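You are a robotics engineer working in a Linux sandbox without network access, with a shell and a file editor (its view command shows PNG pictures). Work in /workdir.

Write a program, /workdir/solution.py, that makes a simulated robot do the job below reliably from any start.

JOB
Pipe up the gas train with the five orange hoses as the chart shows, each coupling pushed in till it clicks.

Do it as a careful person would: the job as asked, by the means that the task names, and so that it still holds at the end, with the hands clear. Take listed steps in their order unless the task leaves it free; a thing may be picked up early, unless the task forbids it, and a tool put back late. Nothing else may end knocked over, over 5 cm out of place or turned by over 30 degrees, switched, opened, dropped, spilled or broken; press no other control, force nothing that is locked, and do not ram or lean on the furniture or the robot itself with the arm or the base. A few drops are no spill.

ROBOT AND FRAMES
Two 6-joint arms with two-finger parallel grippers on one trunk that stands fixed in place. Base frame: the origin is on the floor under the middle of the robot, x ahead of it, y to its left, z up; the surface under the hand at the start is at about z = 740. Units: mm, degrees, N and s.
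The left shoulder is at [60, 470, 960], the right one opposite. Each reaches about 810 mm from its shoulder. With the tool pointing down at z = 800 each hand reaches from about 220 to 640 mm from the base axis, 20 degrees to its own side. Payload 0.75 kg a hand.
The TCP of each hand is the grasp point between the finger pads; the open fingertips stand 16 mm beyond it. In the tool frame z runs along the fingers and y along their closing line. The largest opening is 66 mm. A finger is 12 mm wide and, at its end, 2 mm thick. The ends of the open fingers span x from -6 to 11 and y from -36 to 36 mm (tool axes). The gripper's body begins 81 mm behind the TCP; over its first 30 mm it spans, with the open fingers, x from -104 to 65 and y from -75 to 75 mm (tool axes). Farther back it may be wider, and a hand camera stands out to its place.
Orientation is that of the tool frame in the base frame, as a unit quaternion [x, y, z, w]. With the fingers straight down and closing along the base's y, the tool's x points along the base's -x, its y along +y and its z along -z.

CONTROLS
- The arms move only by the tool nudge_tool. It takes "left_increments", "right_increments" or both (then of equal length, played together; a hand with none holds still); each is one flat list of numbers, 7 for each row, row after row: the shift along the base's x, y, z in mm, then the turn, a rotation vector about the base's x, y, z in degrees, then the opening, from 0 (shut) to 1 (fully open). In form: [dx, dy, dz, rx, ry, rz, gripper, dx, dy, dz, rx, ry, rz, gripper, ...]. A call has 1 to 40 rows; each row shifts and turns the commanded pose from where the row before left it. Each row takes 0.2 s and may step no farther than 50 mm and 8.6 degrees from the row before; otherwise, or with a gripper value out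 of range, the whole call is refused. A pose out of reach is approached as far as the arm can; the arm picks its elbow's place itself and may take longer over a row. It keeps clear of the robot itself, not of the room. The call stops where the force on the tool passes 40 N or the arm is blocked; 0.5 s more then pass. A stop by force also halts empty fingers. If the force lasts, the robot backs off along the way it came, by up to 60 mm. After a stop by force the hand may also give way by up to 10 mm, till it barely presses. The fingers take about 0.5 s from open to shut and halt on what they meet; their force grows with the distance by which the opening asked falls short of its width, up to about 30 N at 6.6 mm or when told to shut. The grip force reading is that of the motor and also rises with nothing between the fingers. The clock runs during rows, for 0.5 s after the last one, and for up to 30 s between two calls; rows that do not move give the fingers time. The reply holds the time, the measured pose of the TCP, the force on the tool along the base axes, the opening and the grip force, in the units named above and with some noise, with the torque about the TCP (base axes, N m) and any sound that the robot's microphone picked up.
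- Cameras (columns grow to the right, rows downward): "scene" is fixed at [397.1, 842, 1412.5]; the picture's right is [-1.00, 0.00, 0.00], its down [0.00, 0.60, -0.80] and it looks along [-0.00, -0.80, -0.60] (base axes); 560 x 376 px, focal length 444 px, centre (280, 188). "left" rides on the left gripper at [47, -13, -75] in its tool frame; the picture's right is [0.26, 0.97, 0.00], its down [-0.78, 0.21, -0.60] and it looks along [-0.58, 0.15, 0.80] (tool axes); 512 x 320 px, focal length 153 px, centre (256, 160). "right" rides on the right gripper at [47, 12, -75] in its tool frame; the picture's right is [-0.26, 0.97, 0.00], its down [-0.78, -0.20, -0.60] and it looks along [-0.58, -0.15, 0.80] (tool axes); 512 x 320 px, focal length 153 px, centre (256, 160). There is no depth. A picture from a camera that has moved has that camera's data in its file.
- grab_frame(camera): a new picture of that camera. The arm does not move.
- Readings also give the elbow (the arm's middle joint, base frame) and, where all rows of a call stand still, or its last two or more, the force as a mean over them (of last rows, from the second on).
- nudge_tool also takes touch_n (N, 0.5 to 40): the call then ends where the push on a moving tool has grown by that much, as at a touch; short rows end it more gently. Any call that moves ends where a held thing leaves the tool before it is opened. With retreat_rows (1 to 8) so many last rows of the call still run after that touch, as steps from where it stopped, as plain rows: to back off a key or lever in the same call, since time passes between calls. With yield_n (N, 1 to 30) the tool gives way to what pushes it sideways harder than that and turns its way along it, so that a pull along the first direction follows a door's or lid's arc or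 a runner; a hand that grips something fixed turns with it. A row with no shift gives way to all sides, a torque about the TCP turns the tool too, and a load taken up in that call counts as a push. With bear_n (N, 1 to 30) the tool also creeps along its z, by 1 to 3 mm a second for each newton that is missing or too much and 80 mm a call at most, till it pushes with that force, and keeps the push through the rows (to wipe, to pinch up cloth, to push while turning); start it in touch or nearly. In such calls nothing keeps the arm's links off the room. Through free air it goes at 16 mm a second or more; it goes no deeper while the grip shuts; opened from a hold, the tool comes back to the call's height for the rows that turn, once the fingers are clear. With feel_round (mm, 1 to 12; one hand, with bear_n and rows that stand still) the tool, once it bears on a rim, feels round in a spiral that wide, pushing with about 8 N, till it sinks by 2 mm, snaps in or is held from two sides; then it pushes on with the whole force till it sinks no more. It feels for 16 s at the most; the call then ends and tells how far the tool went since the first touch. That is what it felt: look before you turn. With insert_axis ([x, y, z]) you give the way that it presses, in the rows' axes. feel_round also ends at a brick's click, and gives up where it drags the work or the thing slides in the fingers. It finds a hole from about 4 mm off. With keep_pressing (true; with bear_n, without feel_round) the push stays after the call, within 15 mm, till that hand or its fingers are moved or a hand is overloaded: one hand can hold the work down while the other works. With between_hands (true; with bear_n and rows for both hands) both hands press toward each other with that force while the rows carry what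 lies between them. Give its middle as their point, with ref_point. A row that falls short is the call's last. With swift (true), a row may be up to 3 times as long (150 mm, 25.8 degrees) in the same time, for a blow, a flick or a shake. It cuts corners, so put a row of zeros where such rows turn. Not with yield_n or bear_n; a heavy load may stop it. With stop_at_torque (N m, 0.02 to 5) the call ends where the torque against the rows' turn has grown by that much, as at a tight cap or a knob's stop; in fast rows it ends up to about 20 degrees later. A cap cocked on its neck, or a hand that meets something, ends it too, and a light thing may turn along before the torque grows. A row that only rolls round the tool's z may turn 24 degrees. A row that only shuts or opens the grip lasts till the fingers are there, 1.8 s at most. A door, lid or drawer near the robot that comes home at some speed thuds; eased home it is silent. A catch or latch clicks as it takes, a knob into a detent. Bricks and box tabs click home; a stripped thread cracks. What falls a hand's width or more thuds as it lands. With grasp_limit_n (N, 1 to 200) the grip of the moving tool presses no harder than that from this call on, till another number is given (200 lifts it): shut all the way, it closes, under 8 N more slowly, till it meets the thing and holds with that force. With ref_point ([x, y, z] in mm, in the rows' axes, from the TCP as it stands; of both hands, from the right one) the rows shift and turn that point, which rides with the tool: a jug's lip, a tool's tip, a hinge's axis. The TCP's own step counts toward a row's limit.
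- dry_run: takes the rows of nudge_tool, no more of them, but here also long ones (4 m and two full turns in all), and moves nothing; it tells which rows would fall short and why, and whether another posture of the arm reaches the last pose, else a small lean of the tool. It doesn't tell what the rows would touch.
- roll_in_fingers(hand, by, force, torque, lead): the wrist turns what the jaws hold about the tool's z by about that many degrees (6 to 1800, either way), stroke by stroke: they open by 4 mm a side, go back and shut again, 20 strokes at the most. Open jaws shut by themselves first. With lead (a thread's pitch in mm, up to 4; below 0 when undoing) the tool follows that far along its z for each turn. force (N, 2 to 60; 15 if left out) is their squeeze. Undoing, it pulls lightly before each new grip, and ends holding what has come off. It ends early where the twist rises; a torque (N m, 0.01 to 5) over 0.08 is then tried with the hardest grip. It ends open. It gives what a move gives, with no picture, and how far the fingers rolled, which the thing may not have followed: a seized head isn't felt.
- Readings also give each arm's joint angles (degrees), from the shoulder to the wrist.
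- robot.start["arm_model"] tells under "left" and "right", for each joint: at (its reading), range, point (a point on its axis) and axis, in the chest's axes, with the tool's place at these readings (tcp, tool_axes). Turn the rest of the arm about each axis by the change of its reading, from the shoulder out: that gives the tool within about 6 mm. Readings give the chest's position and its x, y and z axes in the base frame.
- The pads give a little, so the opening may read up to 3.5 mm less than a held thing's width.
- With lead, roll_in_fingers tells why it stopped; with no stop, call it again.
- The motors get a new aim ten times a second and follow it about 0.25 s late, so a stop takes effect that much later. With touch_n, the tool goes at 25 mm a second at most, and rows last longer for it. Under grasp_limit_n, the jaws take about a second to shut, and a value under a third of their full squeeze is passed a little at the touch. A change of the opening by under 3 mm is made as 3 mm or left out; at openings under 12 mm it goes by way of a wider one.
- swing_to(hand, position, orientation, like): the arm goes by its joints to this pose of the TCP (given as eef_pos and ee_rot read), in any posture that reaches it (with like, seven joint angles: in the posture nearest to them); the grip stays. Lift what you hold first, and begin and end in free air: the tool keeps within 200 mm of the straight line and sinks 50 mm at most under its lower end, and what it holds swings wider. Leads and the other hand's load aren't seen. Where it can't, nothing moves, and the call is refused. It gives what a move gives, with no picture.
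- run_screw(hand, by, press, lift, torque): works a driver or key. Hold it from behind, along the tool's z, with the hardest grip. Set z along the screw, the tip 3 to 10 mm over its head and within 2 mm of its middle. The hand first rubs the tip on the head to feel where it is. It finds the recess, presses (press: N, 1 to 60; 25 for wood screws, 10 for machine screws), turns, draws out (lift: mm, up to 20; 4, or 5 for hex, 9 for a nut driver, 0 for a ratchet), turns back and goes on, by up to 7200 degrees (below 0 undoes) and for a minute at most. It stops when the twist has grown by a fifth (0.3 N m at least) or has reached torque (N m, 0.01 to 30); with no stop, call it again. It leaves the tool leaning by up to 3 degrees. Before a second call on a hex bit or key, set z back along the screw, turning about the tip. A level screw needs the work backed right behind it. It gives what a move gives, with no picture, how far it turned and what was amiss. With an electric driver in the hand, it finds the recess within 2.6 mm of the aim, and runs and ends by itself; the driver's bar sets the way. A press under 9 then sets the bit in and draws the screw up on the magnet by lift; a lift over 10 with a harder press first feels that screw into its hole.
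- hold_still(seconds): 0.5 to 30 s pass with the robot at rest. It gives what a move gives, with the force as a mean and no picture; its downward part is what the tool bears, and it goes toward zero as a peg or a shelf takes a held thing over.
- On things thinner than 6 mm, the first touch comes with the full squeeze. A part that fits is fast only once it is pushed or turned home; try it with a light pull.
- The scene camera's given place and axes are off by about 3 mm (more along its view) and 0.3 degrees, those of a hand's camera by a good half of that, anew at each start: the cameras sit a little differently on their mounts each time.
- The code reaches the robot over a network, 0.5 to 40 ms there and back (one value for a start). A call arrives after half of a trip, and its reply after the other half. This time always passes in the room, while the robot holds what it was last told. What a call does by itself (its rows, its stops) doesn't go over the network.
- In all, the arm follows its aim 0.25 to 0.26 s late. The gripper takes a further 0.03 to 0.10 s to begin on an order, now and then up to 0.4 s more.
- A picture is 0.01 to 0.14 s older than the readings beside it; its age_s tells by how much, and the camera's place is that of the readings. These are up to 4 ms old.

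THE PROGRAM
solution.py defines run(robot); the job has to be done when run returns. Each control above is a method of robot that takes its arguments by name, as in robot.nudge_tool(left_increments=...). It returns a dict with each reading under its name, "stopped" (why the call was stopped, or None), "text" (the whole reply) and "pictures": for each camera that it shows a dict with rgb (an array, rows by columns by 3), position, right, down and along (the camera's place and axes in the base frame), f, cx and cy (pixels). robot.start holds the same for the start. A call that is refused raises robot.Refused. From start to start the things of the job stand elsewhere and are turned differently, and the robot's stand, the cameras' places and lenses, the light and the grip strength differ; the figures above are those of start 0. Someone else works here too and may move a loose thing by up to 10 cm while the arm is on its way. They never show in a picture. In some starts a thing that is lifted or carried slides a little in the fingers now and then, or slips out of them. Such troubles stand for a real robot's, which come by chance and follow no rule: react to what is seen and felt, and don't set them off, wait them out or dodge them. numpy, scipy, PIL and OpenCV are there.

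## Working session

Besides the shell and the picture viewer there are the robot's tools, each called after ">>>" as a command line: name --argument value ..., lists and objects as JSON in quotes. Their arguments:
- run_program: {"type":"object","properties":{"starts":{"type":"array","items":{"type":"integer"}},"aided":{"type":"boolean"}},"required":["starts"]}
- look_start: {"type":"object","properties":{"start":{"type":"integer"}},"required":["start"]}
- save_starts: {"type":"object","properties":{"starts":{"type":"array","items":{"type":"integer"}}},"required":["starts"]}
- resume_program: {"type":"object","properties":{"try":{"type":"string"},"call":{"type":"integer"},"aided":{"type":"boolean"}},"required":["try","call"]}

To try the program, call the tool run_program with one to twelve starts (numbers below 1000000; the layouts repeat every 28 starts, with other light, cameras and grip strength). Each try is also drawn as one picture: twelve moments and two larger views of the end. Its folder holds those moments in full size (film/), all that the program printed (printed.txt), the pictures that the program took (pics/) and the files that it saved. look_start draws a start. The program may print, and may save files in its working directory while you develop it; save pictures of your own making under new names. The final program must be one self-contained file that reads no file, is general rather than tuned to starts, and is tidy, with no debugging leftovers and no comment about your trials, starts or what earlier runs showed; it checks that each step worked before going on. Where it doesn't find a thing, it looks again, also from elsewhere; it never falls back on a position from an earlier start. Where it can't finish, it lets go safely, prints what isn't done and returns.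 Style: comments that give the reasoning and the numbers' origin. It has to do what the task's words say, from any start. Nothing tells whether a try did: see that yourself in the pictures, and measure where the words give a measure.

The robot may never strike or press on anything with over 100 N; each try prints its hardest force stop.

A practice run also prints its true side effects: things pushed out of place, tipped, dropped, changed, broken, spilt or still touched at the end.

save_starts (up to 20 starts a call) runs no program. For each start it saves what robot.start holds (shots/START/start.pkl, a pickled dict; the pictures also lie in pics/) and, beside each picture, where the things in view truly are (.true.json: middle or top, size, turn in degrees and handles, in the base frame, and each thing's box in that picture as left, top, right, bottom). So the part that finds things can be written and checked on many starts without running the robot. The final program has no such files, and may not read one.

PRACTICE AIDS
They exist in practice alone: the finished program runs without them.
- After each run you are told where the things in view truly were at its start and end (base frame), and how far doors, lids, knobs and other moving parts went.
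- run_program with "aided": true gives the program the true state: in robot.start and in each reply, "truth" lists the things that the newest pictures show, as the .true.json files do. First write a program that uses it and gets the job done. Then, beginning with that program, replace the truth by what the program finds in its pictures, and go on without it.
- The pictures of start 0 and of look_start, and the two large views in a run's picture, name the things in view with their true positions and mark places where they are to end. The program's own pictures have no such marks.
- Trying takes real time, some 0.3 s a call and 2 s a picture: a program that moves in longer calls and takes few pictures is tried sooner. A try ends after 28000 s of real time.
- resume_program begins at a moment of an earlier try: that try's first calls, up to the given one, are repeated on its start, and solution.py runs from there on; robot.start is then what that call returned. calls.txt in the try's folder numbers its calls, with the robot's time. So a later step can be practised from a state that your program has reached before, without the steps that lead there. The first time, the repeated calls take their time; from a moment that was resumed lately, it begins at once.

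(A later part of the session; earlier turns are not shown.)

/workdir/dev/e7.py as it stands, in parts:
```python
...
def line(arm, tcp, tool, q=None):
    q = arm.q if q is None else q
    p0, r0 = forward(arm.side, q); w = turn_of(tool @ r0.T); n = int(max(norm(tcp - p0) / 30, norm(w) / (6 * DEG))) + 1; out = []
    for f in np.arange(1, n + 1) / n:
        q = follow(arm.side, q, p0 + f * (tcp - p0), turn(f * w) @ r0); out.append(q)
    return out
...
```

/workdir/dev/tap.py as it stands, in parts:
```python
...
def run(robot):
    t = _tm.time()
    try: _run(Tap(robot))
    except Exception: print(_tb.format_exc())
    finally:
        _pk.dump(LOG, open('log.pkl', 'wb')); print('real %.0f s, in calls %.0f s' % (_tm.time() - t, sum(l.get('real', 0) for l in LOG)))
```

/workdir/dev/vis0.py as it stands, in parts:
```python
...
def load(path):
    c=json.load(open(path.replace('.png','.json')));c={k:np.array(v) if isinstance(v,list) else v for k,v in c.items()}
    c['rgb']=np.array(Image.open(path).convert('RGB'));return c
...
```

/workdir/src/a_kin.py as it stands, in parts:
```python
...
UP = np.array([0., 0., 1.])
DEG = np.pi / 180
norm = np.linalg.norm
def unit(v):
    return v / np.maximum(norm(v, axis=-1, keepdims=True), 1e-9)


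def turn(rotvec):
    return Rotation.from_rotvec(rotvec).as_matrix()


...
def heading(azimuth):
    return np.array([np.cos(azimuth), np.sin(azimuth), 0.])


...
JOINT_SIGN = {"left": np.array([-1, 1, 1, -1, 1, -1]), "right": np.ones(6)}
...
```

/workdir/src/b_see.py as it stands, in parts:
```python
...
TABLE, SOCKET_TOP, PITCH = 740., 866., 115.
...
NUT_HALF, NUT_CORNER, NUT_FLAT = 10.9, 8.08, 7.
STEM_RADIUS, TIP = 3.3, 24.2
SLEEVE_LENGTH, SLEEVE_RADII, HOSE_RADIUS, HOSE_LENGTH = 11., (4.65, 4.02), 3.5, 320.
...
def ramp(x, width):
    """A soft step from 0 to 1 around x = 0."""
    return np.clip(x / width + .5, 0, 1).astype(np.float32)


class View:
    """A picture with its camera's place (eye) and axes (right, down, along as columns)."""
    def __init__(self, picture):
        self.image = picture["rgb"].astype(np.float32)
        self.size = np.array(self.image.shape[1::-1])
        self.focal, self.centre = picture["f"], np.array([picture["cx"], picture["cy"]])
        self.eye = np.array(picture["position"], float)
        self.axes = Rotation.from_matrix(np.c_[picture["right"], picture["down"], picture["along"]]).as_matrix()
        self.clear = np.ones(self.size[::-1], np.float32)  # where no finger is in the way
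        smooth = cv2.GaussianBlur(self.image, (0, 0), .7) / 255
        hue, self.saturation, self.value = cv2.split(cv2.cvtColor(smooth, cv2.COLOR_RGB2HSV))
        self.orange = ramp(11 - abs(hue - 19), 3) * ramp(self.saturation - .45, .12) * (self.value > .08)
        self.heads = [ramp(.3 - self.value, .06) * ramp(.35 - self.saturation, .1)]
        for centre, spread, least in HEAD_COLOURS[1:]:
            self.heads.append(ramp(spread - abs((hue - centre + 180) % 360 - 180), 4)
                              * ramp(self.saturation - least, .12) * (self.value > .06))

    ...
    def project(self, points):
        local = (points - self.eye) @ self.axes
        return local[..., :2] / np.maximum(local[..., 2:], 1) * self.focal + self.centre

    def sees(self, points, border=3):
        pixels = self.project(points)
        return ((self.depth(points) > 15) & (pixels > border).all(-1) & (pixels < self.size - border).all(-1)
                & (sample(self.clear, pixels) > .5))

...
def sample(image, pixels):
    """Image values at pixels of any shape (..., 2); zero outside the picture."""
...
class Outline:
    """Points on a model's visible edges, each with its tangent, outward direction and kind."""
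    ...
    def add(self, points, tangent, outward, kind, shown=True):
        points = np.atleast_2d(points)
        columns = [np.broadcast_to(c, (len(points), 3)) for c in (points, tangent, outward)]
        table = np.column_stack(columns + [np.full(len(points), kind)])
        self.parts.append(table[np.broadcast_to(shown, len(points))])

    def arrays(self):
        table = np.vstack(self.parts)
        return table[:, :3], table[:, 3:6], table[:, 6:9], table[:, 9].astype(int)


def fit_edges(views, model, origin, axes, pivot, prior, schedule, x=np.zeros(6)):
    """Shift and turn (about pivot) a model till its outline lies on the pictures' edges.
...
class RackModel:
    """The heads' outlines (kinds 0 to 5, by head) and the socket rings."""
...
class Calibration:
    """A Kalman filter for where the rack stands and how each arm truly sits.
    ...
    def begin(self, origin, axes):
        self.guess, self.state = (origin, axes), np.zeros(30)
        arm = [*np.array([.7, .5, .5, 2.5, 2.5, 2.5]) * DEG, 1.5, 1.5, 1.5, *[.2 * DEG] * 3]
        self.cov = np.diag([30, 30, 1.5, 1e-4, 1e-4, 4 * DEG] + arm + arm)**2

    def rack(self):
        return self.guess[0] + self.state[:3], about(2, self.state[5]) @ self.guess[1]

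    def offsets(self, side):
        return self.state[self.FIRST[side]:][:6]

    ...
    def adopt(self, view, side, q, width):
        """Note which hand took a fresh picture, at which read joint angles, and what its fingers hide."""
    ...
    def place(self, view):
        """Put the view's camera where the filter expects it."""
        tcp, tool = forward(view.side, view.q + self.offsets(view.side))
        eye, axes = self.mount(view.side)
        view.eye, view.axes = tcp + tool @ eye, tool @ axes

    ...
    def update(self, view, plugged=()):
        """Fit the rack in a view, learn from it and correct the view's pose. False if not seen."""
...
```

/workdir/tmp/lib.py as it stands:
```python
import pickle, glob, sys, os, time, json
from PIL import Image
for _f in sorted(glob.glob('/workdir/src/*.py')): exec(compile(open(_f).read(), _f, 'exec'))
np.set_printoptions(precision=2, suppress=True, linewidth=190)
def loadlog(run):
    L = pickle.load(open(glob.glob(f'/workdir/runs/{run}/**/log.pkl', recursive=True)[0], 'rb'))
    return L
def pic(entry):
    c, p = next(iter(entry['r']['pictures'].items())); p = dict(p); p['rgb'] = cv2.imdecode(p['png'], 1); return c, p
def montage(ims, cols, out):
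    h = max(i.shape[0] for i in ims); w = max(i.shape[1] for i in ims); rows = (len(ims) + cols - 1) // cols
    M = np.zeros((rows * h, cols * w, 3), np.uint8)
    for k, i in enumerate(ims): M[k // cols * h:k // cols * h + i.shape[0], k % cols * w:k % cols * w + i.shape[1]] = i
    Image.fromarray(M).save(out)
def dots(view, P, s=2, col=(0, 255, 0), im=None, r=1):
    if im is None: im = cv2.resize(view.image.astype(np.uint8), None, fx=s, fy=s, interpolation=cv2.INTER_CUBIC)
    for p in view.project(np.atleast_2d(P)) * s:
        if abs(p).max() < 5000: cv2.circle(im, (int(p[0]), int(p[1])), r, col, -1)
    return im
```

View /workdir/tmp/a.png

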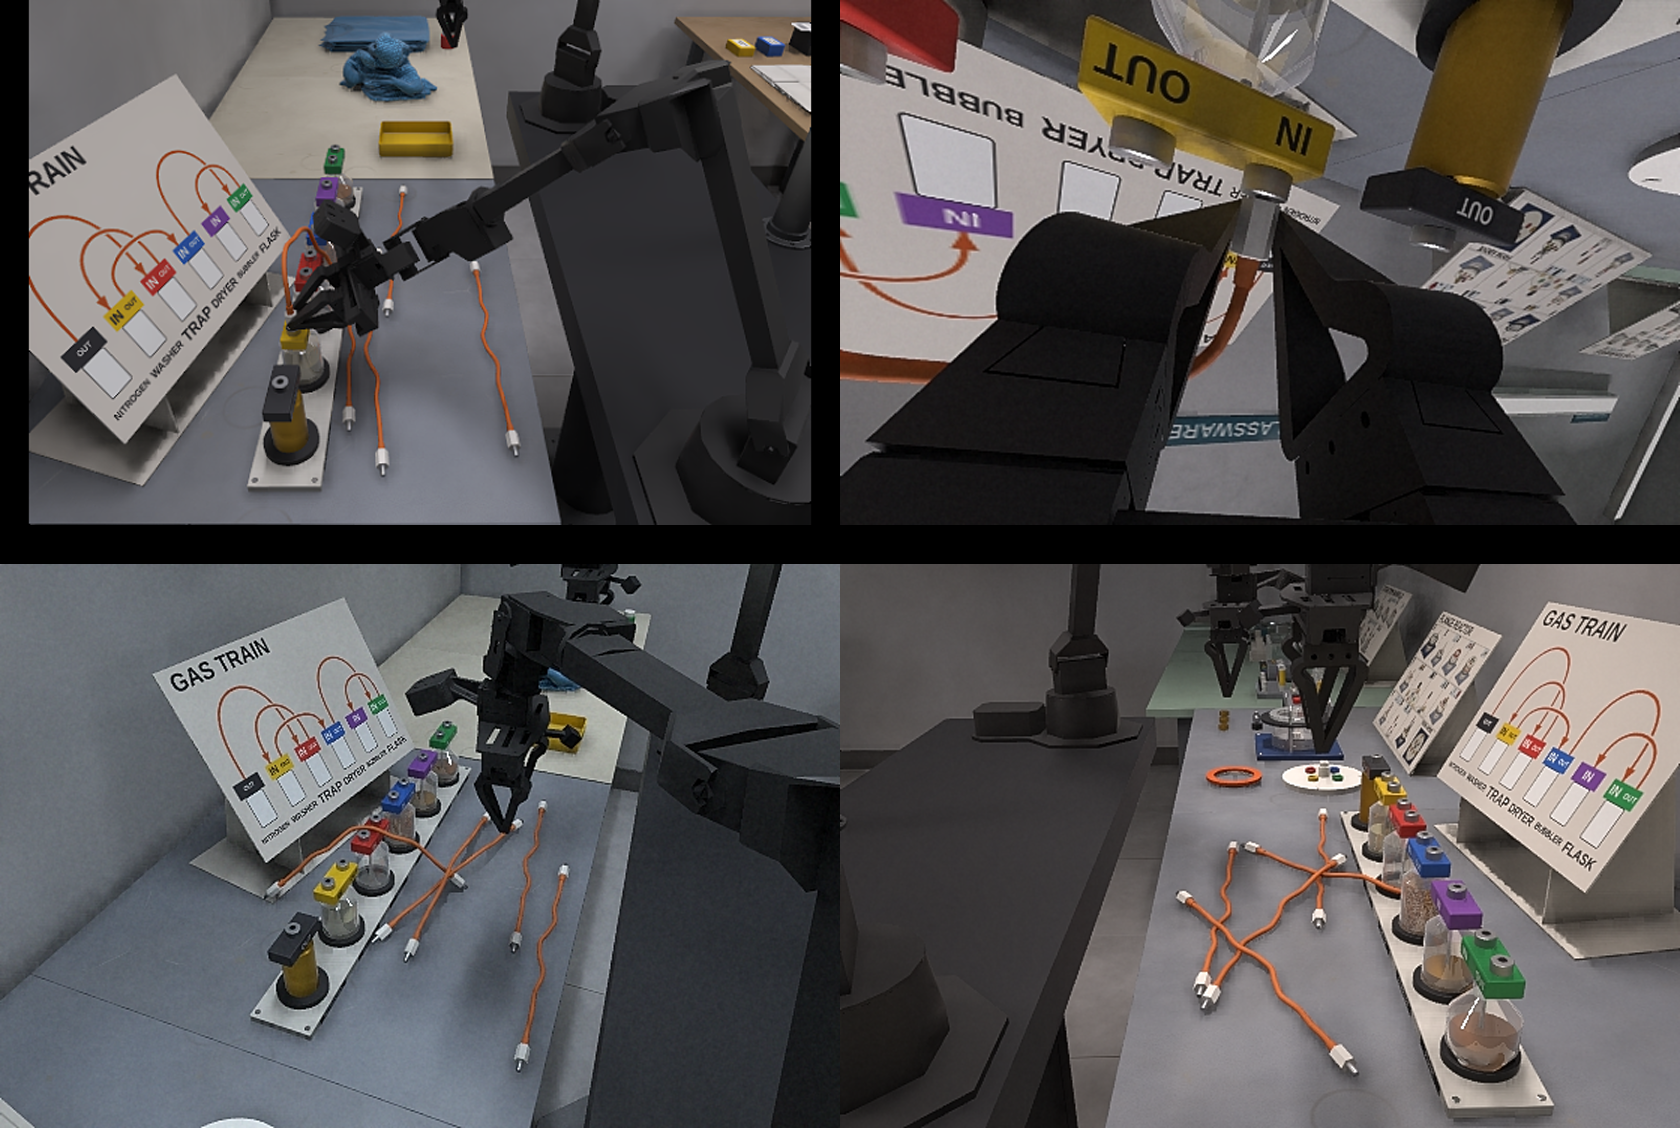

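```bash
cd /workdir && python - <<'E'
s=open('src/b_see.py').read()
s=s.replace("""        self.orange = ramp(""","""        self.red, self.pale = smooth[..., 0].copy(), smooth.min(2)
        self.orange = ramp(""")
open('src/b_see.py','w').write(s)
E
cat > src/c_find.py <<'E'


# ---------------------------------------------------------------- finding couplings

class CouplingModel:
    """The edges of nut, stem and sleeve. The nut has flats toward its y axis."""
    PLAIN, SLEEVE, FACET = range(3)

    def outline(self, eye, coarse):
        edges, toward = Outline(), unit(eye * [1, 1, 0])
        side, distance = np.cross(UP, toward), norm(eye[:2])
        shade = 6.5 * eye[2] / max(distance, 1)  # how much of stem or sleeve the nut hides
        for s in (1, -1):
            out = s * side + toward * 4 / distance
            along = np.linspace(1.5, TIP - NUT_HALF - 2.5, 6)
            edges.add(out * STEM_RADIUS + np.outer(NUT_HALF + along, UP), UP, out, self.PLAIN, along > -shade)
            along = np.linspace(.12, .88, 5) * SLEEVE_LENGTH
            radii = np.interp(along, [0, SLEEVE_LENGTH], SLEEVE_RADII)
            edges.add(np.outer(radii, out) - np.outer(NUT_HALF + along, UP), UP, out, self.SLEEVE, along > shade)
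        angles = np.linspace(-.6, .6, 5)
        rim = np.outer(np.cos(angles), toward) * np.sign(TIP - eye[2]) + np.outer(np.sin(angles), side)
        edges.add(rim * (STEM_RADIUS - .8) + UP * TIP, np.cross(UP, rim), UP, self.PLAIN)
        corners = np.array([heading(k * 60 * DEG) for k in range(6)]) * NUT_CORNER
        middles = (corners + np.roll(corners, -1, 0)) / 2
        facing = ((eye - middles) * middles).sum(1) > .06 * norm(eye) * NUT_FLAT
        for k in range(6):
            inner = facing[k] and facing[k - 1]
            edges.add(corners[k] + np.outer(np.linspace(-.8, .8, 5) * NUT_HALF, UP), UP, unit(corners[k]),
                      self.FACET if inner else self.PLAIN, (facing[k] or facing[k - 1]) and not (inner and coarse))
            flat = corners[(k + 1) % 6] - corners[k]
            for s in (1, -1):
                edges.add(middles[k] + np.outer([-.28, 0, .28], flat) + s * NUT_HALF * UP, unit(flat), s * UP,
                          self.PLAIN, facing[k])
        return edges.arrays()

    def likely(self, view, kinds, line, brightening):
        orange = sample(view.orange, line)
        inside, outside = orange[:, :-8], orange[:, 8:]
        return np.where(kinds[:, None] == self.SLEEVE, inside * (1 - outside), 1 - inside)


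class Coupling:
    """A coupling's place: the nut's centre, and its frame, whose z is the way the stem points."""

    def __init__(self, centre, axis, flat=UP):
        across = unit(np.cross(flat + [1e-3, 2e-3, 0], axis))
        self.centre, self.frame, self.score = centre, np.c_[across, np.cross(axis, across), axis], 0.

    @property
    def axis(self):
        return self.frame[:, 2]

    @property
    def lying(self):
        return self.centre[2] < TABLE + 22 and abs(self.axis[2]) < .35

    def fit(self, views, shift, spin, reach=4):
        """Refine by the edges in the views. shift and spin are the doubts in its place and its turn:
        one number or one for each of its axes. Returns the share of edges that were found."""
        prior = np.zeros((6, 6))
        prior[:3, :3] = self.frame * np.square(shift) @ self.frame.T
        prior[3:, 3:] = self.frame * np.square(spin) @ self.frame.T
        schedule = [step for step in [(9, 4.5), (6, 2.5), (4, 1.5), (3, .8), (2, .5)] if step[0] <= reach]
        x, _, _, found = fit_edges(views, CouplingModel(), self.centre, self.frame, self.centre, prior, schedule)
        self.centre, self.frame = self.centre + x[:3], turn(x[3:]) @ self.frame
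        return found.mean() if len(found) else 0.


# Probes around the place where the hose enters the nut: mm toward the tip, and across.
PROBES = np.array([[-3, 0], [-8, 0], [-14, 0], [-21, 0],  # hose
                   [4, 3], [4, -3], [11, 3], [11, -3], [18, 3], [18, -3],  # nut
                   [11, 12], [11, -12], [28, 7], [28, -7], [-7, 10], [-7, -10], [40, 0]], np.float32)  # around


def end_score(view, pixels, along, across):
    """How much the picture looks like a hose ending in a nut, from 0 to 1. along and across are
    the pixel steps of a millimetre. The hose's own red tells how bright white is just there."""
    probes = pixels[..., None, :] + PROBES[:, :1] * along[..., None, :] + PROBES[:, 1:] * across[..., None, :]
    orange, pale = sample(view.orange, probes), sample(view.pale, probes)
    white = sample(view.red, probes[..., :4, :]).mean(-1) + .02
    nut, around = pale[..., 4:10].mean(-1) / white, pale[..., 10:16] / white[..., None]
    contrast = ramp(abs(nut[..., None] - around) - .13, .2).mean(-1)
    return (orange[..., :4].mean(-1)**2 * (1 - orange[..., 4:10].mean(-1))**3 * (1 - .8 * orange[..., 10:].mean(-1))
            * ramp(nut - .62, .5) * (.4 + .6 * contrast))


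def coupling_score(views, centres, axes):
    """The views' joint support for couplings at these places; near views that see them side-on count most."""
    support, weights = 0, .3
    for view in views:
        rears, sight = centres - axes * NUT_HALF, unit(centres - view.eye)
        pixels, normal = view.project(rears), np.cross(axes, sight)
        along, across = view.project(rears + axes) - pixels, view.project(rears + unit(normal)) - pixels
        weight = (view.sees(centres) & view.sees(rears - axes * 12)) * np.minimum(2 * norm(along, axis=-1), 1) * norm(normal, axis=-1)
        support, weights = support + weight * end_score(view, pixels, along, across), weights + weight
    return support / weights


def hose_ends(view):
    """Pixels and picture directions of all that looks like a hose's end."""
    solid = (view.orange > .5).astype(np.uint8)
    rim = cv2.morphologyEx(solid, cv2.MORPH_GRADIENT, np.ones((2, 2), np.uint8)) > 0
    bright = cv2.dilate(view.pale, np.ones((5, 5), np.uint8)) > .5 * cv2.dilate(view.red * solid, np.ones((3, 3), np.uint8))
    pixels = np.argwhere(rim & bright & (view.clear > 0))[:, ::-1].astype(np.float32)
    # The hose's width gives the scale; its direction is sought.
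    radius = cv2.dilate(cv2.distanceTransform(solid, cv2.DIST_L2, 3), np.ones((9, 9), np.uint8))
    scale = np.maximum(sample(radius, pixels) - .3, 1.1)[:, None, None] / SLEEVE_RADII[1]
    ways = np.array([heading(a)[:2] for a in np.arange(24) * 15 * DEG], np.float32)
    scores = np.max([end_score(view, pixels[:, None], ways * scale * size, ways[:, ::-1] * [-1, 1] * scale)
                     for size in (.6, 1.)], 0) if len(pixels) else np.zeros((0, 1))
    ends = []
    for k in np.argsort(-scores.max(1)):
        if scores[k].max() < .3 or len(ends) == 24:
            break
        way = ways[scores[k].argmax()]
        if all(norm(pixels[k] - p) > 12 * scale[k].item() or way @ w < 0 for p, w in ends):
            ends.append((pixels[k], way))
    return ends


def find_couplings(views, allowed):
    """Couplings in the region where allowed(points) holds, best first.

    Each hose end in each picture leaves a distance and a slant open; the other views settle them,
    and where they cannot, the coupling is taken to lie on the table.
    """
    found, slants = [], np.linspace(-60, 60, 9)[:, None] * DEG
    for view in views:
        for pixel, way in hose_ends(view):
            ray = view.ray(pixel)
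            sideways = unit(view.ray(pixel + way) - ray)
            rears = view.eye + np.outer(np.arange(70, 1500, 4), ray)
            rears = rears[allowed(rears) & (rears[:, 2] > TABLE + 8)]
            axes = np.cos(slants) * sideways + np.sin(slants) * ray
            centres, axes = (rears[:, None] + axes * NUT_HALF).reshape(-1, 3), np.tile(axes, (len(rears), 1))
            bonus = np.zeros(len(centres))
            rear = view.eye + ray * (TABLE + NUT_FLAT - view.eye[2]) / min(ray[2], -1e-3)
            if allowed(rear):
                level = unit(sideways - ray * sideways[2] / ray[2])
                centres, axes, bonus = np.r_[centres, [rear + level * NUT_HALF]], np.r_[axes, [level]], np.r_[bonus, .12]
            if len(centres):
                scores = coupling_score(views, centres, axes) + bonus
                found.append(Coupling(centres[scores.argmax()], axes[scores.argmax()]))
                found[-1].score = scores.max()
    tried, kept = [], []
    for c in sorted(found, key=lambda c: -c.score):
        if c.score > .25 and not any(same(c, other) for other in tried):
            tried.append(c)
            level = abs(c.axis[2]) < 1e-6
            c.edges = c.fit(views, (3, 1.5, 3) if level else 3, np.array([4 if level else 12, 12, 8]) * DEG)
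            c.score = coupling_score(views, c.centre, c.axis)
            if c.score > .25 and not any(same(c, other) for other in kept):
                kept.append(c)
    return sorted(kept, key=lambda c: -c.score)


def same(a, b):
    return norm(a.centre - b.centre) < 11
E
git mv 2>/dev/null; mv src/c_arm.py src/d_arm.py
cat >> tmp/lib.py <<'E'
def calibrated(run):
    L=loadlog(run);rk=[l for l in L if l.get('note')=='rack'][0];last=None
    st=pickle.load(open('/workdir/shots/%s/start.pkl'%(int(run.split('start')[1])%28),'rb'))
    C=Calibration(st);C.begin(rk['o'],rk['R']);V=[]
    for l in L:
        if l.get('call')=='grab_frame':
            c,p=pic(l);v=View(p);q=np.array(last[c+'_joint angles'])[[0,1,3,4,5,6]]*DEG*JOINT_SIGN[c]
            C.adopt(v,c,q,last[c+'_grip_width']);C.update(v);V.append(v)
        elif 'call' in l: last=l['r']
    for v in V: C.place(v)
    return C,V
def true_couplings(s):
    T={}
    for f in glob.glob(f'/workdir/shots/{s}/pics/*.true.json'):
        for t in json.load(open(f))['things']:
            if t['name']=='hose coupling': T[tuple(t['centre'])]=t
    return list(T.values())
E
cat > tmp/det.py <<'E'
exec(open('/workdir/tmp/lib.py').read())
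ims=[]
for s in (0,8,13,22):
    C,V=calibrated('013_start%d'%s);o,R=C.rack();T=true_couplings(s)
    vs=[V[0],V[1],V[2],V[18]]
    t=time.time();F=find_couplings(vs,lambda p:(p[...,0]>190)&(p[...,0]<o[0]+80)&(abs(p[...,1])<560)&(p[...,2]<1020));print(s,'time',time.time()-t,o)
    for c in F:
        k=min(T,key=lambda t:norm(t['centre']-c.centre));print('  %.2f %.2f'%(c.score,c.edges),c.centre.round(),c.axis,(c.centre-k['centre']).round(1),'yaw %.0f'%((np.arctan2(c.axis[1],c.axis[0])/DEG-90-k['yaw']+180)%360-180))
    for v in vs[::2]:
        im=dots(v,np.array([c.centre for c in F]),1.6,r=3)
        for p,w in hose_ends(v): cv2.line(im,tuple((p*1.6).astype(int)),tuple((p*1.6+w*14).astype(int)),(255,0,255),1)
        ims.append(im[:300])
montage(ims,2,'tmp/a.png')
E
python tmp/det.py
```

```text
0 time 1.406067132949829 [551.77  50.7    2.23]
  0.78 0.60 [460. -64. 749.] [-0.2  -0.98 -0.06] [-4.1 -5.9  2. ] yaw -0
  0.74 0.30 [294. -27. 758.] [ 0.26 -0.46  0.85] [-1.1 -5.6 10.9] yaw 27
  0.73 0.56 [443. 361. 749.] [-0.06  1.    0.01] [ 3.5 -7.9  1.7] yaw -2
  0.72 0.60 [ 416. -289.  754.] [-0.28 -0.8   0.52] [-11.   -7.3   7.5] yaw -19
  0.71 0.23 [372. 314. 892.] [-0.36  0.71  0.61] [-68.2 -55.3 144.6] yaw 21
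  0.69 0.43 [482.  -4. 760.] [ 0.47 -0.85 -0.23] [-11.4 -13.8  12.3] yaw 18
  0.68 0.43 [481. 289. 760.] [-0.53  0.49  0.69] [ -6.2 -12.2  13.2] yaw 42
  0.67 0.60 [439.  68. 754.] [0.1  1.   0.01] [ -5.  -13.4   7.2] yaw -1
  0.61 0.17 [411. 376. 814.] [ 0.4   0.4  -0.82] [-29.2   7.1  66.9] yaw -51
  0.60 0.59 [412. 189. 749.] [0.18 0.98 0.03] [-0.1 -7.6  1.9] yaw -0
  0.59 0.26 [281. 331. 761.] [0.3  0.51 0.81] [ 7.7 -9.8 13.9] yaw -34
  0.57 0.39 [466. -19. 790.] [ 0.64 -0.61 -0.48] [ 2.  38.6 43.3] yaw 57
  0.56 0.54 [491.   5. 747.] [ 0.3  -0.93 -0.2 ] [-1.6 -5.  -1.4] yaw 7
  0.49 0.38 [417. 274. 868.] [ 0.11  0.94 -0.31] [-70.4 -27.4 121.3] yaw -11
  0.46 0.28 [392. 150. 925.] [-0.27 -0.53  0.81] [-19.6 -47.5 178.4] yaw 163
  0.42 0.33 [ 331. -158.  754.] [-0.58  0.35  0.74] [-12.3   2.2   7.5] yaw -109
  0.42 0.15 [409. 168. 772.] [ 0.06 -0.05  1.  ] [ -3.5 -28.7  24.7] yaw -120
  0.40 0.27 [505.  81. 760.] [0.69 0.32 0.64] [61.4 -0.3 13.3] yaw -60
  0.37 0.33 [449. 194. 827.] [-0.24 -0.19  0.95] [36.6 -3.3 80.2] yaw 139
  0.34 0.12 [322. 420. 963.] [0.31 0.57 0.76] [ 49.4  78.8 216.2] yaw -31
  0.34 0.06 [324. 423. 909.] [ 0.79 -0.44  0.43] [ 51.4  81.9 161.8] yaw -122
  0.32 0.19 [328. 481. 815.] [0.55 0.31 0.77] [ 55.  140.   68.4] yaw -64
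  0.30 0.08 [336. 538. 805.] [ 0.25 -0.18  0.95] [-104.4  168.6   57.9] yaw -132
  0.28 0.22 [396. 129. 914.] [ 0.49 -0.76  0.43] [-47.5  48.2 167.2] yaw -142
8 time 1.183138132095337 [567.28 -91.22  -0.71]
  0.85 0.52 [496. 258. 744.] [ 0.15  0.99 -0.04] [13.3 -2.2 -2.5] yaw -1
  0.79 0.48 [494.  51. 754.] [0.6  0.8  0.03] [12.6 -1.5 -0.9] yaw -1
  0.66 0.49 [ 447. -371.  744.] [ 0.39 -0.92  0.04] [12.7 -2.6 -2.7] yaw -1
  0.66 0.34 [288. -51. 746.] [-0.45  0.89 -0.01] [15.5 -7.2 -1.7] yaw -3
  0.63 0.65 [ 453. -101.  745.] [-0.12 -0.99  0.01] [13.6  0.  -1.7] yaw 0
  0.59 0.61 [376. 119. 745.] [-0.69  0.73 -0.02] [13.3 -1.  -2. ] yaw 0
  0.55 0.27 [ 321. -256.  757.] [-0.49 -0.    0.87] [10.4  9.   9.6] yaw -74
  0.51 0.20 [533. -58. 780.] [-0.31 -0.48  0.82] [94.4 42.8 32.9] yaw -26
  0.38 0.23 [481.  57. 761.] [-0.23 -0.11  0.97] [0.  5.3 5.6] yaw 151
  0.32 0.32 [534. -16. 745.] [ 0.3   0.59 -0.75] [ 52.5 -68.1 -10.2] yaw 9
  0.28 0.16 [327. -31. 907.] [-0.6   0.8  -0.05] [ 53.8  13.3 159.2] yaw 7
  0.28 0.25 [581. -84. 766.] [ 0.78 -0.56  0.3 ] [141.8  17.4  19.2] yaw 61
  0.26 0.30 [ 317. -227.  762.] [ 0.12 -0.44  0.89] [14.7 14.5 15.2] yaw 21
13 time 1.4375252723693848 [554.79  56.8    2.  ]
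  0.81 0.40 [357.  -3. 758.] [-0.47 -0.6   0.65] [-2.7 -0.9  9.7] yaw -25
  0.78 0.39 [417. 350. 752.] [-0.05  0.94  0.35] [ 0.4 -5.2  5.2] yaw 7
  0.77 0.65 [505. 424. 747.] [0.12 0.99 0.02] [ 4.2 -2.5 -0. ] yaw 1
  0.76 0.49 [333. 151. 740.] [-0.44  0.62 -0.65] [  1.1 -13.3  -7.2] yaw 21
  0.72 0.22 [476. 120. 766.] [0.24 0.72 0.65] [-0.5 -9.1 17.4] yaw 14
  0.68 0.72 [349. 406. 746.] [0.18 0.98 0.01] [ 3.2 -2.3 -0.7] yaw -1
  0.61 0.58 [ 384. -222.  749.] [-0.23 -0.97 -0.01] [-0.9 -1.4  1.5] yaw -5
  0.60 0.25 [284.  54. 758.] [-0.08 -0.3   0.95] [ 0.5  4.1 10.8] yaw -5
  0.56 0.25 [355.  13. 767.] [-0.54 -0.13  0.83] [-5.1 14.6 19.1] yaw -64
  0.52 0.25 [473. 109. 769.] [0.16 0.23 0.96] [ -3.6 -20.   19.5] yaw -1
  0.49 0.60 [478. 125. 750.] [ 0.29  0.95 -0.11] [ 1.5 -3.6  0.9] yaw 16
  0.47 0.49 [ 482. -167.  751.] [ 0.57 -0.75  0.32] [ 1.3 -2.   3.8] yaw 1
  0.42 0.38 [447.  67. 754.] [-0.3  -0.88  0.36] [-4.7  0.4  7.4] yaw -10
  0.38 0.22 [309. 374. 830.] [-0.9   0.03  0.43] [-36.6 -33.9  83.5] yaw 98
  0.29 0.07 [393.  78. 746.] [ 0.75  0.66 -0.01] [-59.2  10.8  -0.5] yaw 140
  0.27 0.06 [328. 421. 831.] [0.21 0.13 0.97] [-18.5  13.2  84.2] yaw -48
  0.26 0.15 [441.  91. 747.] [-0.99  0.01  0.13] [-10.7  24.5  -0.1] yaw -82
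  0.25 0.14 [337. 167. 976.] [-0.63 -0.21  0.75] [  4.7   2.8 229.1] yaw 95
  0.25 0.21 [490. 112. 748.] [ 1.    0.08 -0.05] [ 12.7 -16.9  -0.8] yaw -53
22 time 0.7570500373840332 [509.07 -86.52   0.21]
  0.77 0.56 [366. 261. 746.] [-0.18  0.98 -0.01] [ 2.2  2.4 -1.2] yaw 2
  0.76 0.41 [274. -61. 742.] [ 0.26  0.82 -0.52] [  0.1 -12.6  -4.8] yaw -7
  0.71 0.62 [428. -95. 746.] [ 0.16 -0.99  0.01] [ 4.8  3.6 -0.6] yaw 0
  0.66 0.52 [ 439. -353.  746.] [ 0.21 -0.98 -0.01] [ 5.5  4.  -0.9] yaw -1
  0.61 0.30 [ 329. -180.  759.] [0.   0.18 0.98] [ 2.6 15.2 12. ] yaw 172
  0.58 0.49 [358.  -0. 747.] [-0.26  0.97 -0.02] [ 3.2  2.  -0.5] yaw 2
  0.54 0.22 [ 228. -261.  803.] [-0.23 -0.37  0.9 ] [-98. -66.  56.] yaw -39
  0.41 0.18 [294. 371. 766.] [-0.49 -0.46 -0.74] [17.6 51.6 19.4] yaw 143
  0.29 0.19 [307. 313. 860.] [0.34 0.51 0.79] [ 30.6  -5.6 113. ] yaw -24
```

View /workdir/tmp/a.png

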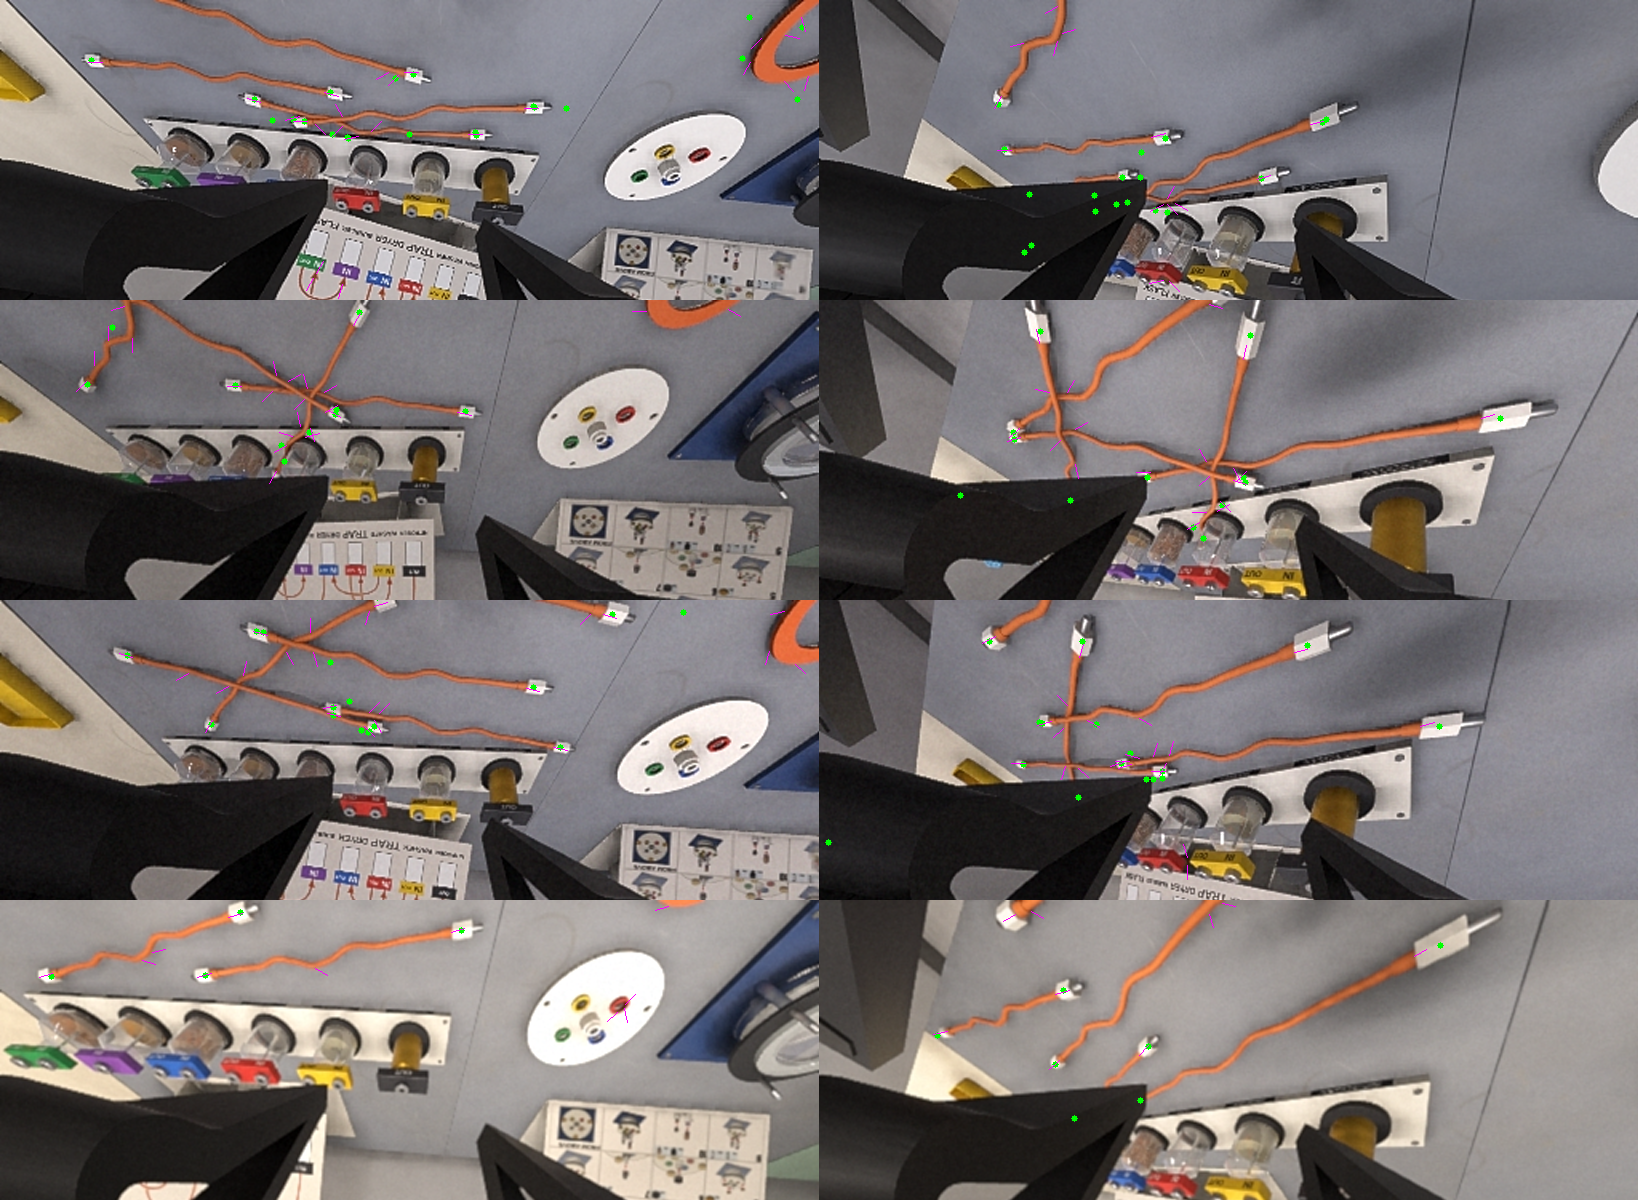

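```bash
cd /workdir && cat > tmp/kal2.py <<'E'
exec(open('/workdir/tmp/lib.py').read())
for s in (0,8,13,22):
    run='013_start%d'%s
    L=loadlog(run);rk=[l for l in L if l.get('note')=='rack'][0];last=None
    st=pickle.load(open('/workdir/shots/%s/start.pkl'%s,'rb'))
    C=Calibration(st);C.begin(rk['o'],rk['R']);V=[];tr=[]
    for l in L:
        if l.get('call')=='grab_frame':
            c,p=pic(l);v=View(p);q=np.array(last[c+'_joint angles'])[[0,1,3,4,5,6]]*DEG*JOINT_SIGN[c]
            C.adopt(v,c,q,last[c+'_grip_width']);ok=C.update(v);V.append(v);tr.append('%.0f,%.0f(%.0f)%s'%(*C.rack()[0][:2],v.fit[2],'' if ok else 'X'))
        elif 'call' in l: last=l['r']
    print(s,' '.join(tr));print(C.offsets('left')/DEG,C.offsets('right')/DEG,C.state[12:15],C.state[24:27],C.state[15:18]/DEG)
    sv=View(st['pictures']['scene']);o,R=C.rack()
    x,inf,k,f=fit_edges([sv],RackModel(),o,R,o+UP*850,np.diag([20,20,3,1e-4,1e-4,.01])**2,[(10,4),(8,3),(4,1.5),(3,.8),(2,.5)]);print('scene',o+x[:3],x[5]/DEG,f.mean())
    T=true_couplings(s);F=[]
    for t in T:
        c=Coupling(np.array(t['centre']),heading((t['yaw']+90)*DEG));e=c.fit([sv],(6,.1,6),.02,6);F.append(c.centre-t['centre'])
    print('scene bias on table',np.median(F,0))
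E
python tmp/kal2.py
```

```text
0 557,54(2) 554,54(4) 557,52(2) 556,53(3) 556,54(8) 556,54(0) 556,54(1) 556,55(4) 556,55(1) 556,55(3) 556,56(2) 556,56(3) 556,56(1) 556,56(2) 556,56(0) 556,56(1) 556,56(1) 556,56(2) 554,53(4) 553,52(3) 553,52(1) 552,52(31) 552,51(3) 551,50(1) 551,51(1) 552,51(1) 552,51(2) 552,51(56)X 552,51(1) 552,51(2) 552,51(2) 552,51(19) 552,51(6) 552,51(43)X
[-0.64 -0.32 -0.07 -0.81 -0.75 -1.24] [-0.16  0.12 -0.29 -2.65  3.94  2.72] [ 1.44  1.49 -2.27] [ 0.77  2.78 -0.17] [-0.02  0.08 -0.04]
scene [556.95  65.03   5.34] 0.9870718319007085 0.6735556495930449
scene bias on table [ 2.96 -0.31 -0.  ]
8 568,-87(7) 562,-92(2) 565,-96(5) 565,-95(1) 566,-94(6) 567,-94(5) 567,-93(7) 567,-93(9)X 567,-92(2) 567,-92(0) 567,-92(0) 567,-92(50)X 567,-92(1) 567,-92(1) 567,-92(0) 567,-92(0) 567,-92(1) 567,-92(2) 566,-92(2) 566,-92(3) 566,-93(1) 566,-92(1) 566,-92(0) 566,-92(0)X 566,-92(0) 566,-92(1) 567,-92(1) 567,-92(2) 567,-92(0) 567,-92(4) 567,-92(1) 567,-92(2) 567,-91(2) 567,-91(6)X
[-0.31  0.26 -0.1   0.8  -3.57  1.93] [-0.45  0.13 -0.08  0.86 -3.34 -1.07] [ 0.4   1.6  -2.98] [-0.17 -1.81  1.74] [-0.03 -0.15 -0.01]
scene [559.43 -89.44   1.34] -0.07570359491411884 0.6529499760358074
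scene bias on table [ 4.99  1.53 -0.  ]
13 566,70(1) 556,65(6) 558,59(5) 558,58(4) 557,58(2) 557,58(6) 558,58(1) 558,59(7) 558,59(0) 558,58(3) 558,59(1) 558,59(2) 558,59(1) 558,59(1) 558,59(1) 558,59(1) 558,59(1) 558,59(2) 557,58(5) 557,58(3) 557,58(2) 556,57(7) 555,56(3) 555,56(1) 555,57(6) 555,57(2) 555,57(5) 555,57(3) 555,57(7) 555,57(7) 555,57(3) 555,57(2) 555,57(4) 555,57(19)
[ 0.58 -0.28 -0.02 -2.71 -0.34  2.19] [-1.48 -0.34  0.4   2.64  1.65  1.97] [ 0.08  0.3  -2.22] [ 0.65 -2.26 -1.7 ] [-0.04 -0.16  0.01]
scene [551.32  53.18   0.01] 0.24468674593523562 0.6619545964299214
scene bias on table [-3.09 -6.3  -0.  ]
22 503,-93(0) 512,-89(1) 510,-89(6) 509,-88(3) 509,-88(1) 508,-87(1) 508,-87(1) 508,-87(2) 508,-87(1) 508,-87(0) 508,-87(1) 508,-87(0) 508,-87(0) 508,-87(2) 508,-87(0) 508,-88(2) 508,-88(0) 508,-88(2) 509,-87(1) 509,-87(2) 509,-87(1) 509,-87(1) 509,-87(0) 509,-87(2) 509,-87(1) 509,-87(0) 509,-87(1) 509,-87(0) 509,-87(1) 509,-87(0) 509,-87(2) 509,-87(1) 509,-87(0) 509,-87(0)
[ 0.42  0.11  0.02 -0.    0.05 -1.08] [ 0.3  -0.08  0.1   0.24 -1.86  0.19] [ 1.69  0.67 -0.87] [2.06 1.02 0.08] [-0.14  0.21 -0.02]
scene [509.32 -90.2   -0.62] -0.33989665010841635 0.5882165851506203
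scene bias on table [ 2.65 -1.04 -0.  ]
```

```bash
cd /workdir && python - <<'E'
s=open('src/c_find.py').read()
a=s.index('# Probes around');b=s.index('def coupling_score')
s=s[:a]+'''# Probes around the place where the hose enters the nut: mm toward the tip, and across.
PROBES = np.array([[-3, 0], [-8, 0], [-14, 0], [-21, 0],  # hose
                   [4, 3], [4, -3], [11, 3], [11, -3], [18, 3], [18, -3],  # nut
                   [4, 13], [4, -13], [16, 13], [16, -13], [28, 7], [28, -7], [-7, 10], [-7, -10]], np.float32)


def end_score(view, pixels, along, across):
    """How much the picture looks like a hose ending in a nut, from 0 to 1. along and across are
    the pixel steps of a millimetre. The hose's own red tells how bright white is just there."""
    probes = pixels[..., None, :] + PROBES[:, :1] * along[..., None, :] + PROBES[:, 1:] * across[..., None, :]
    orange, pale = sample(view.orange, probes), sample(view.pale, probes)
    white = sample(view.red, probes[..., :4, :]).mean(-1) + .02
    nut, around = pale[..., 4:10].mean(-1) / white, pale[..., 10:] / white[..., None]
    contrast = ramp(abs(nut[..., None] - around) - .14, .2).mean(-1)
    return (orange[..., :4].mean(-1)**2 * (1 - orange[..., 4:10].mean(-1))**3 * (1 - orange[..., 10:].mean(-1))**2
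            * ramp(nut - .68, .55) * (.2 + .8 * contrast))


'''+s[b:]
a=s.index('def find_couplings')
s=s[:a]+'''def find_couplings(views, allowed):
    """Couplings in the region where allowed(points) holds, best first.

    A hose end in one picture leaves a distance and a slant open. Either it lies on the table, or
    the other views settle them; the edges decide between the two.
    """
    guesses, slants = [], np.linspace(-48, 48, 9)[:, None] * DEG
    for view in views:
        for pixel, way in hose_ends(view):
            ray = view.ray(pixel)
            sideways = unit(view.ray(pixel + way) - ray)
            rears = view.eye + np.outer(np.arange(70, 1500, 4), ray)
            rears = rears[allowed(rears) & (rears[:, 2] > TABLE + 12)]
            slanted = np.cos(slants) * sideways + np.sin(slants) * ray
            slanted = slanted[slanted[:, 2] < .2]  # a loose end does not point up
            options = [((rears[:, None] + slanted * NUT_HALF).reshape(-1, 3), np.tile(slanted, (len(rears), 1)), False)]
            if ray[2] < -.2:
                rears = view.eye + np.outer((TABLE + NUT_FLAT + np.array([0, 4, 8, 12]) - view.eye[2]) / ray[2], ray)
                rears, level = rears[allowed(rears)], unit(sideways - ray * sideways[2] / ray[2])
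                options.append((rears + level * NUT_HALF, np.tile(level, (len(rears), 1)), True))
            for centres, axes, lying in options:
                if len(centres):
                    scores = coupling_score(views, centres, axes) - lying * .006 * (centres[:, 2] - TABLE - NUT_FLAT)
                    guesses.append((scores.max(), lying, Coupling(centres[scores.argmax()], axes[scores.argmax()])))
    found, tried = [], []
    for score, lying, c in sorted(guesses, key=lambda guess: -guess[0]):
        if score > .25 and not any(lying == other and norm(c.centre - at) < 6 for at, other in tried):
            tried.append((c.centre, lying))
            edges = c.fit(views, (3, 1.5, 3) if lying else 3, np.array([4 if lying else 12, 12, 8]) * DEG)
            c.score = np.sqrt(coupling_score(views, c.centre, c.axis)) * ramp(edges - .42, .5) * (1 if c.lying else .8)
            found.append(c)
    kept = []
    for c in sorted(found, key=lambda c: -c.score):
        if c.score > .2 and all(norm(c.centre - other.centre) > 13 for other in kept):
            kept.append(c)
    return kept
'''
open('src/c_find.py','w').write(s)
E
sed -i 's/%.2f %.2f.%(c.score,c.edges)/%.2f'"'"'%c.score/' tmp/det.py; python tmp/det.py
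```

```text
0 time 0.9722821712493896 [551.77  50.7    2.23]
  0.87 [ 419. -289.  748.] [-0.05 -1.   -0.02] [-7.8 -6.5  1. ] yaw -3
  0.87 [459. -65. 750.] [-0.13 -0.97 -0.21] [-4.8 -6.9  3.4] yaw 3
  0.79 [442.  73. 749.] [0.09 1.   0.  ] [-2.5 -8.1  1.8] yaw -0
  0.74 [489. 293. 750.] [-0.07  1.   -0.02] [ 1.9 -8.2  2.8] yaw -1
  0.72 [412. 190. 749.] [ 0.18  0.98 -0.01] [ 0.  -7.2  1.8] yaw -1
  0.70 [443. 361. 749.] [-0.09  1.   -0.02] [ 3.  -8.   1.7] yaw -1
  0.43 [482.  -1. 760.] [ 0.5 -0.7 -0.5] [-10.5 -11.2  12. ] yaw 25
  0.35 [ 337. -170.  746.] [-0.25 -0.97  0.01] [ -6.4 -10.1  -1.1] yaw -2
  0.24 [290. -29. 746.] [ 0.11 -0.99 -0.02] [-5.4 -8.  -1.3] yaw 3
  0.23 [417. 274. 867.] [ 0.11  0.94 -0.32] [-69.8 -27.3 120.3] yaw -11
8 time 1.0281729698181152 [567.28 -91.22  -0.71]
  0.78 [496. 259. 745.] [0.09 1.   0.02] [13.3 -1.4 -2.5] yaw 2
  0.76 [ 453. -101.  745.] [-0.12 -0.99 -0.  ] [13.6  0.  -1.5] yaw 0
  0.67 [376. 119. 745.] [-0.69  0.73 -0.02] [13.3 -1.  -2. ] yaw 0
  0.57 [494.  50. 753.] [0.61 0.79 0.  ] [13.2 -1.8 -1.6] yaw -2
  0.52 [ 447. -371.  744.] [ 0.39 -0.92  0.04] [12.7 -2.6 -2.7] yaw -1
  0.51 [287. -48. 747.] [-0.71  0.37 -0.61] [14.1 -3.8 -1.1] yaw 33
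  0.28 [ 323. -267.  745.] [-0.28 -0.96 -0.02] [12.4 -2.3 -1.8] yaw -0
13 time 0.8623473644256592 [554.79  56.8    2.  ]
  0.87 [505. 423. 747.] [0.11 0.99 0.01] [ 3.8 -2.6  0.5] yaw 2
  0.81 [349. 406. 746.] [0.18 0.98 0.01] [ 3.2 -2.3 -0.7] yaw -1
  0.75 [361.  -4. 749.] [-0.23 -0.97 -0.07] [ 1.2 -1.7  0.6] yaw -0
  0.69 [ 383. -222.  751.] [-0.16 -0.98 -0.12] [-1.9 -0.7  4.1] yaw -1
  0.68 [ 481. -167.  749.] [ 0.58 -0.81  0.09] [-0.  -1.7  1.7] yaw -0
  0.68 [419. 351. 748.] [0.06 1.   0.04] [ 1.9 -3.7  0.6] yaw 0
  0.47 [479. 125. 750.] [ 0.28  0.95 -0.11] [ 1.5 -3.5  1.1] yaw 16
  0.43 [333. 162. 748.] [-0.25  0.97 -0.04] [ 1.5 -2.4  1.2] yaw 1
  0.28 [449.  69. 756.] [-0.21 -0.98  0.04] [-3.2  1.5  8.6] yaw -4
  0.24 [282.  46. 745.] [-0.19 -0.98  0.05] [-1.1 -4.1 -1.6] yaw -1
22 time 0.5796842575073242 [509.07 -86.52   0.21]
  0.71 [428. -95. 746.] [ 0.16 -0.99  0.01] [ 4.8  3.6 -0.6] yaw 0
  0.63 [366. 261. 746.] [-0.19  0.98 -0.01] [ 2.2  2.4 -1.3] yaw 2
  0.55 [358.   1. 747.] [-0.18  0.98 -0.04] [3.4 2.9 0.4] yaw -3
  0.53 [ 439. -353.  746.] [ 0.21 -0.98 -0.01] [ 5.5  4.  -0.9] yaw -1
  0.25 [ 415. -336.  798.] [ 0.19 -0.98 -0.01] [-18.9  20.9  51.4] yaw -2
  0.24 [277. -49. 745.] [ 0.16  0.99 -0.08] [ 2.5 -0.8 -2. ] yaw 1
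```

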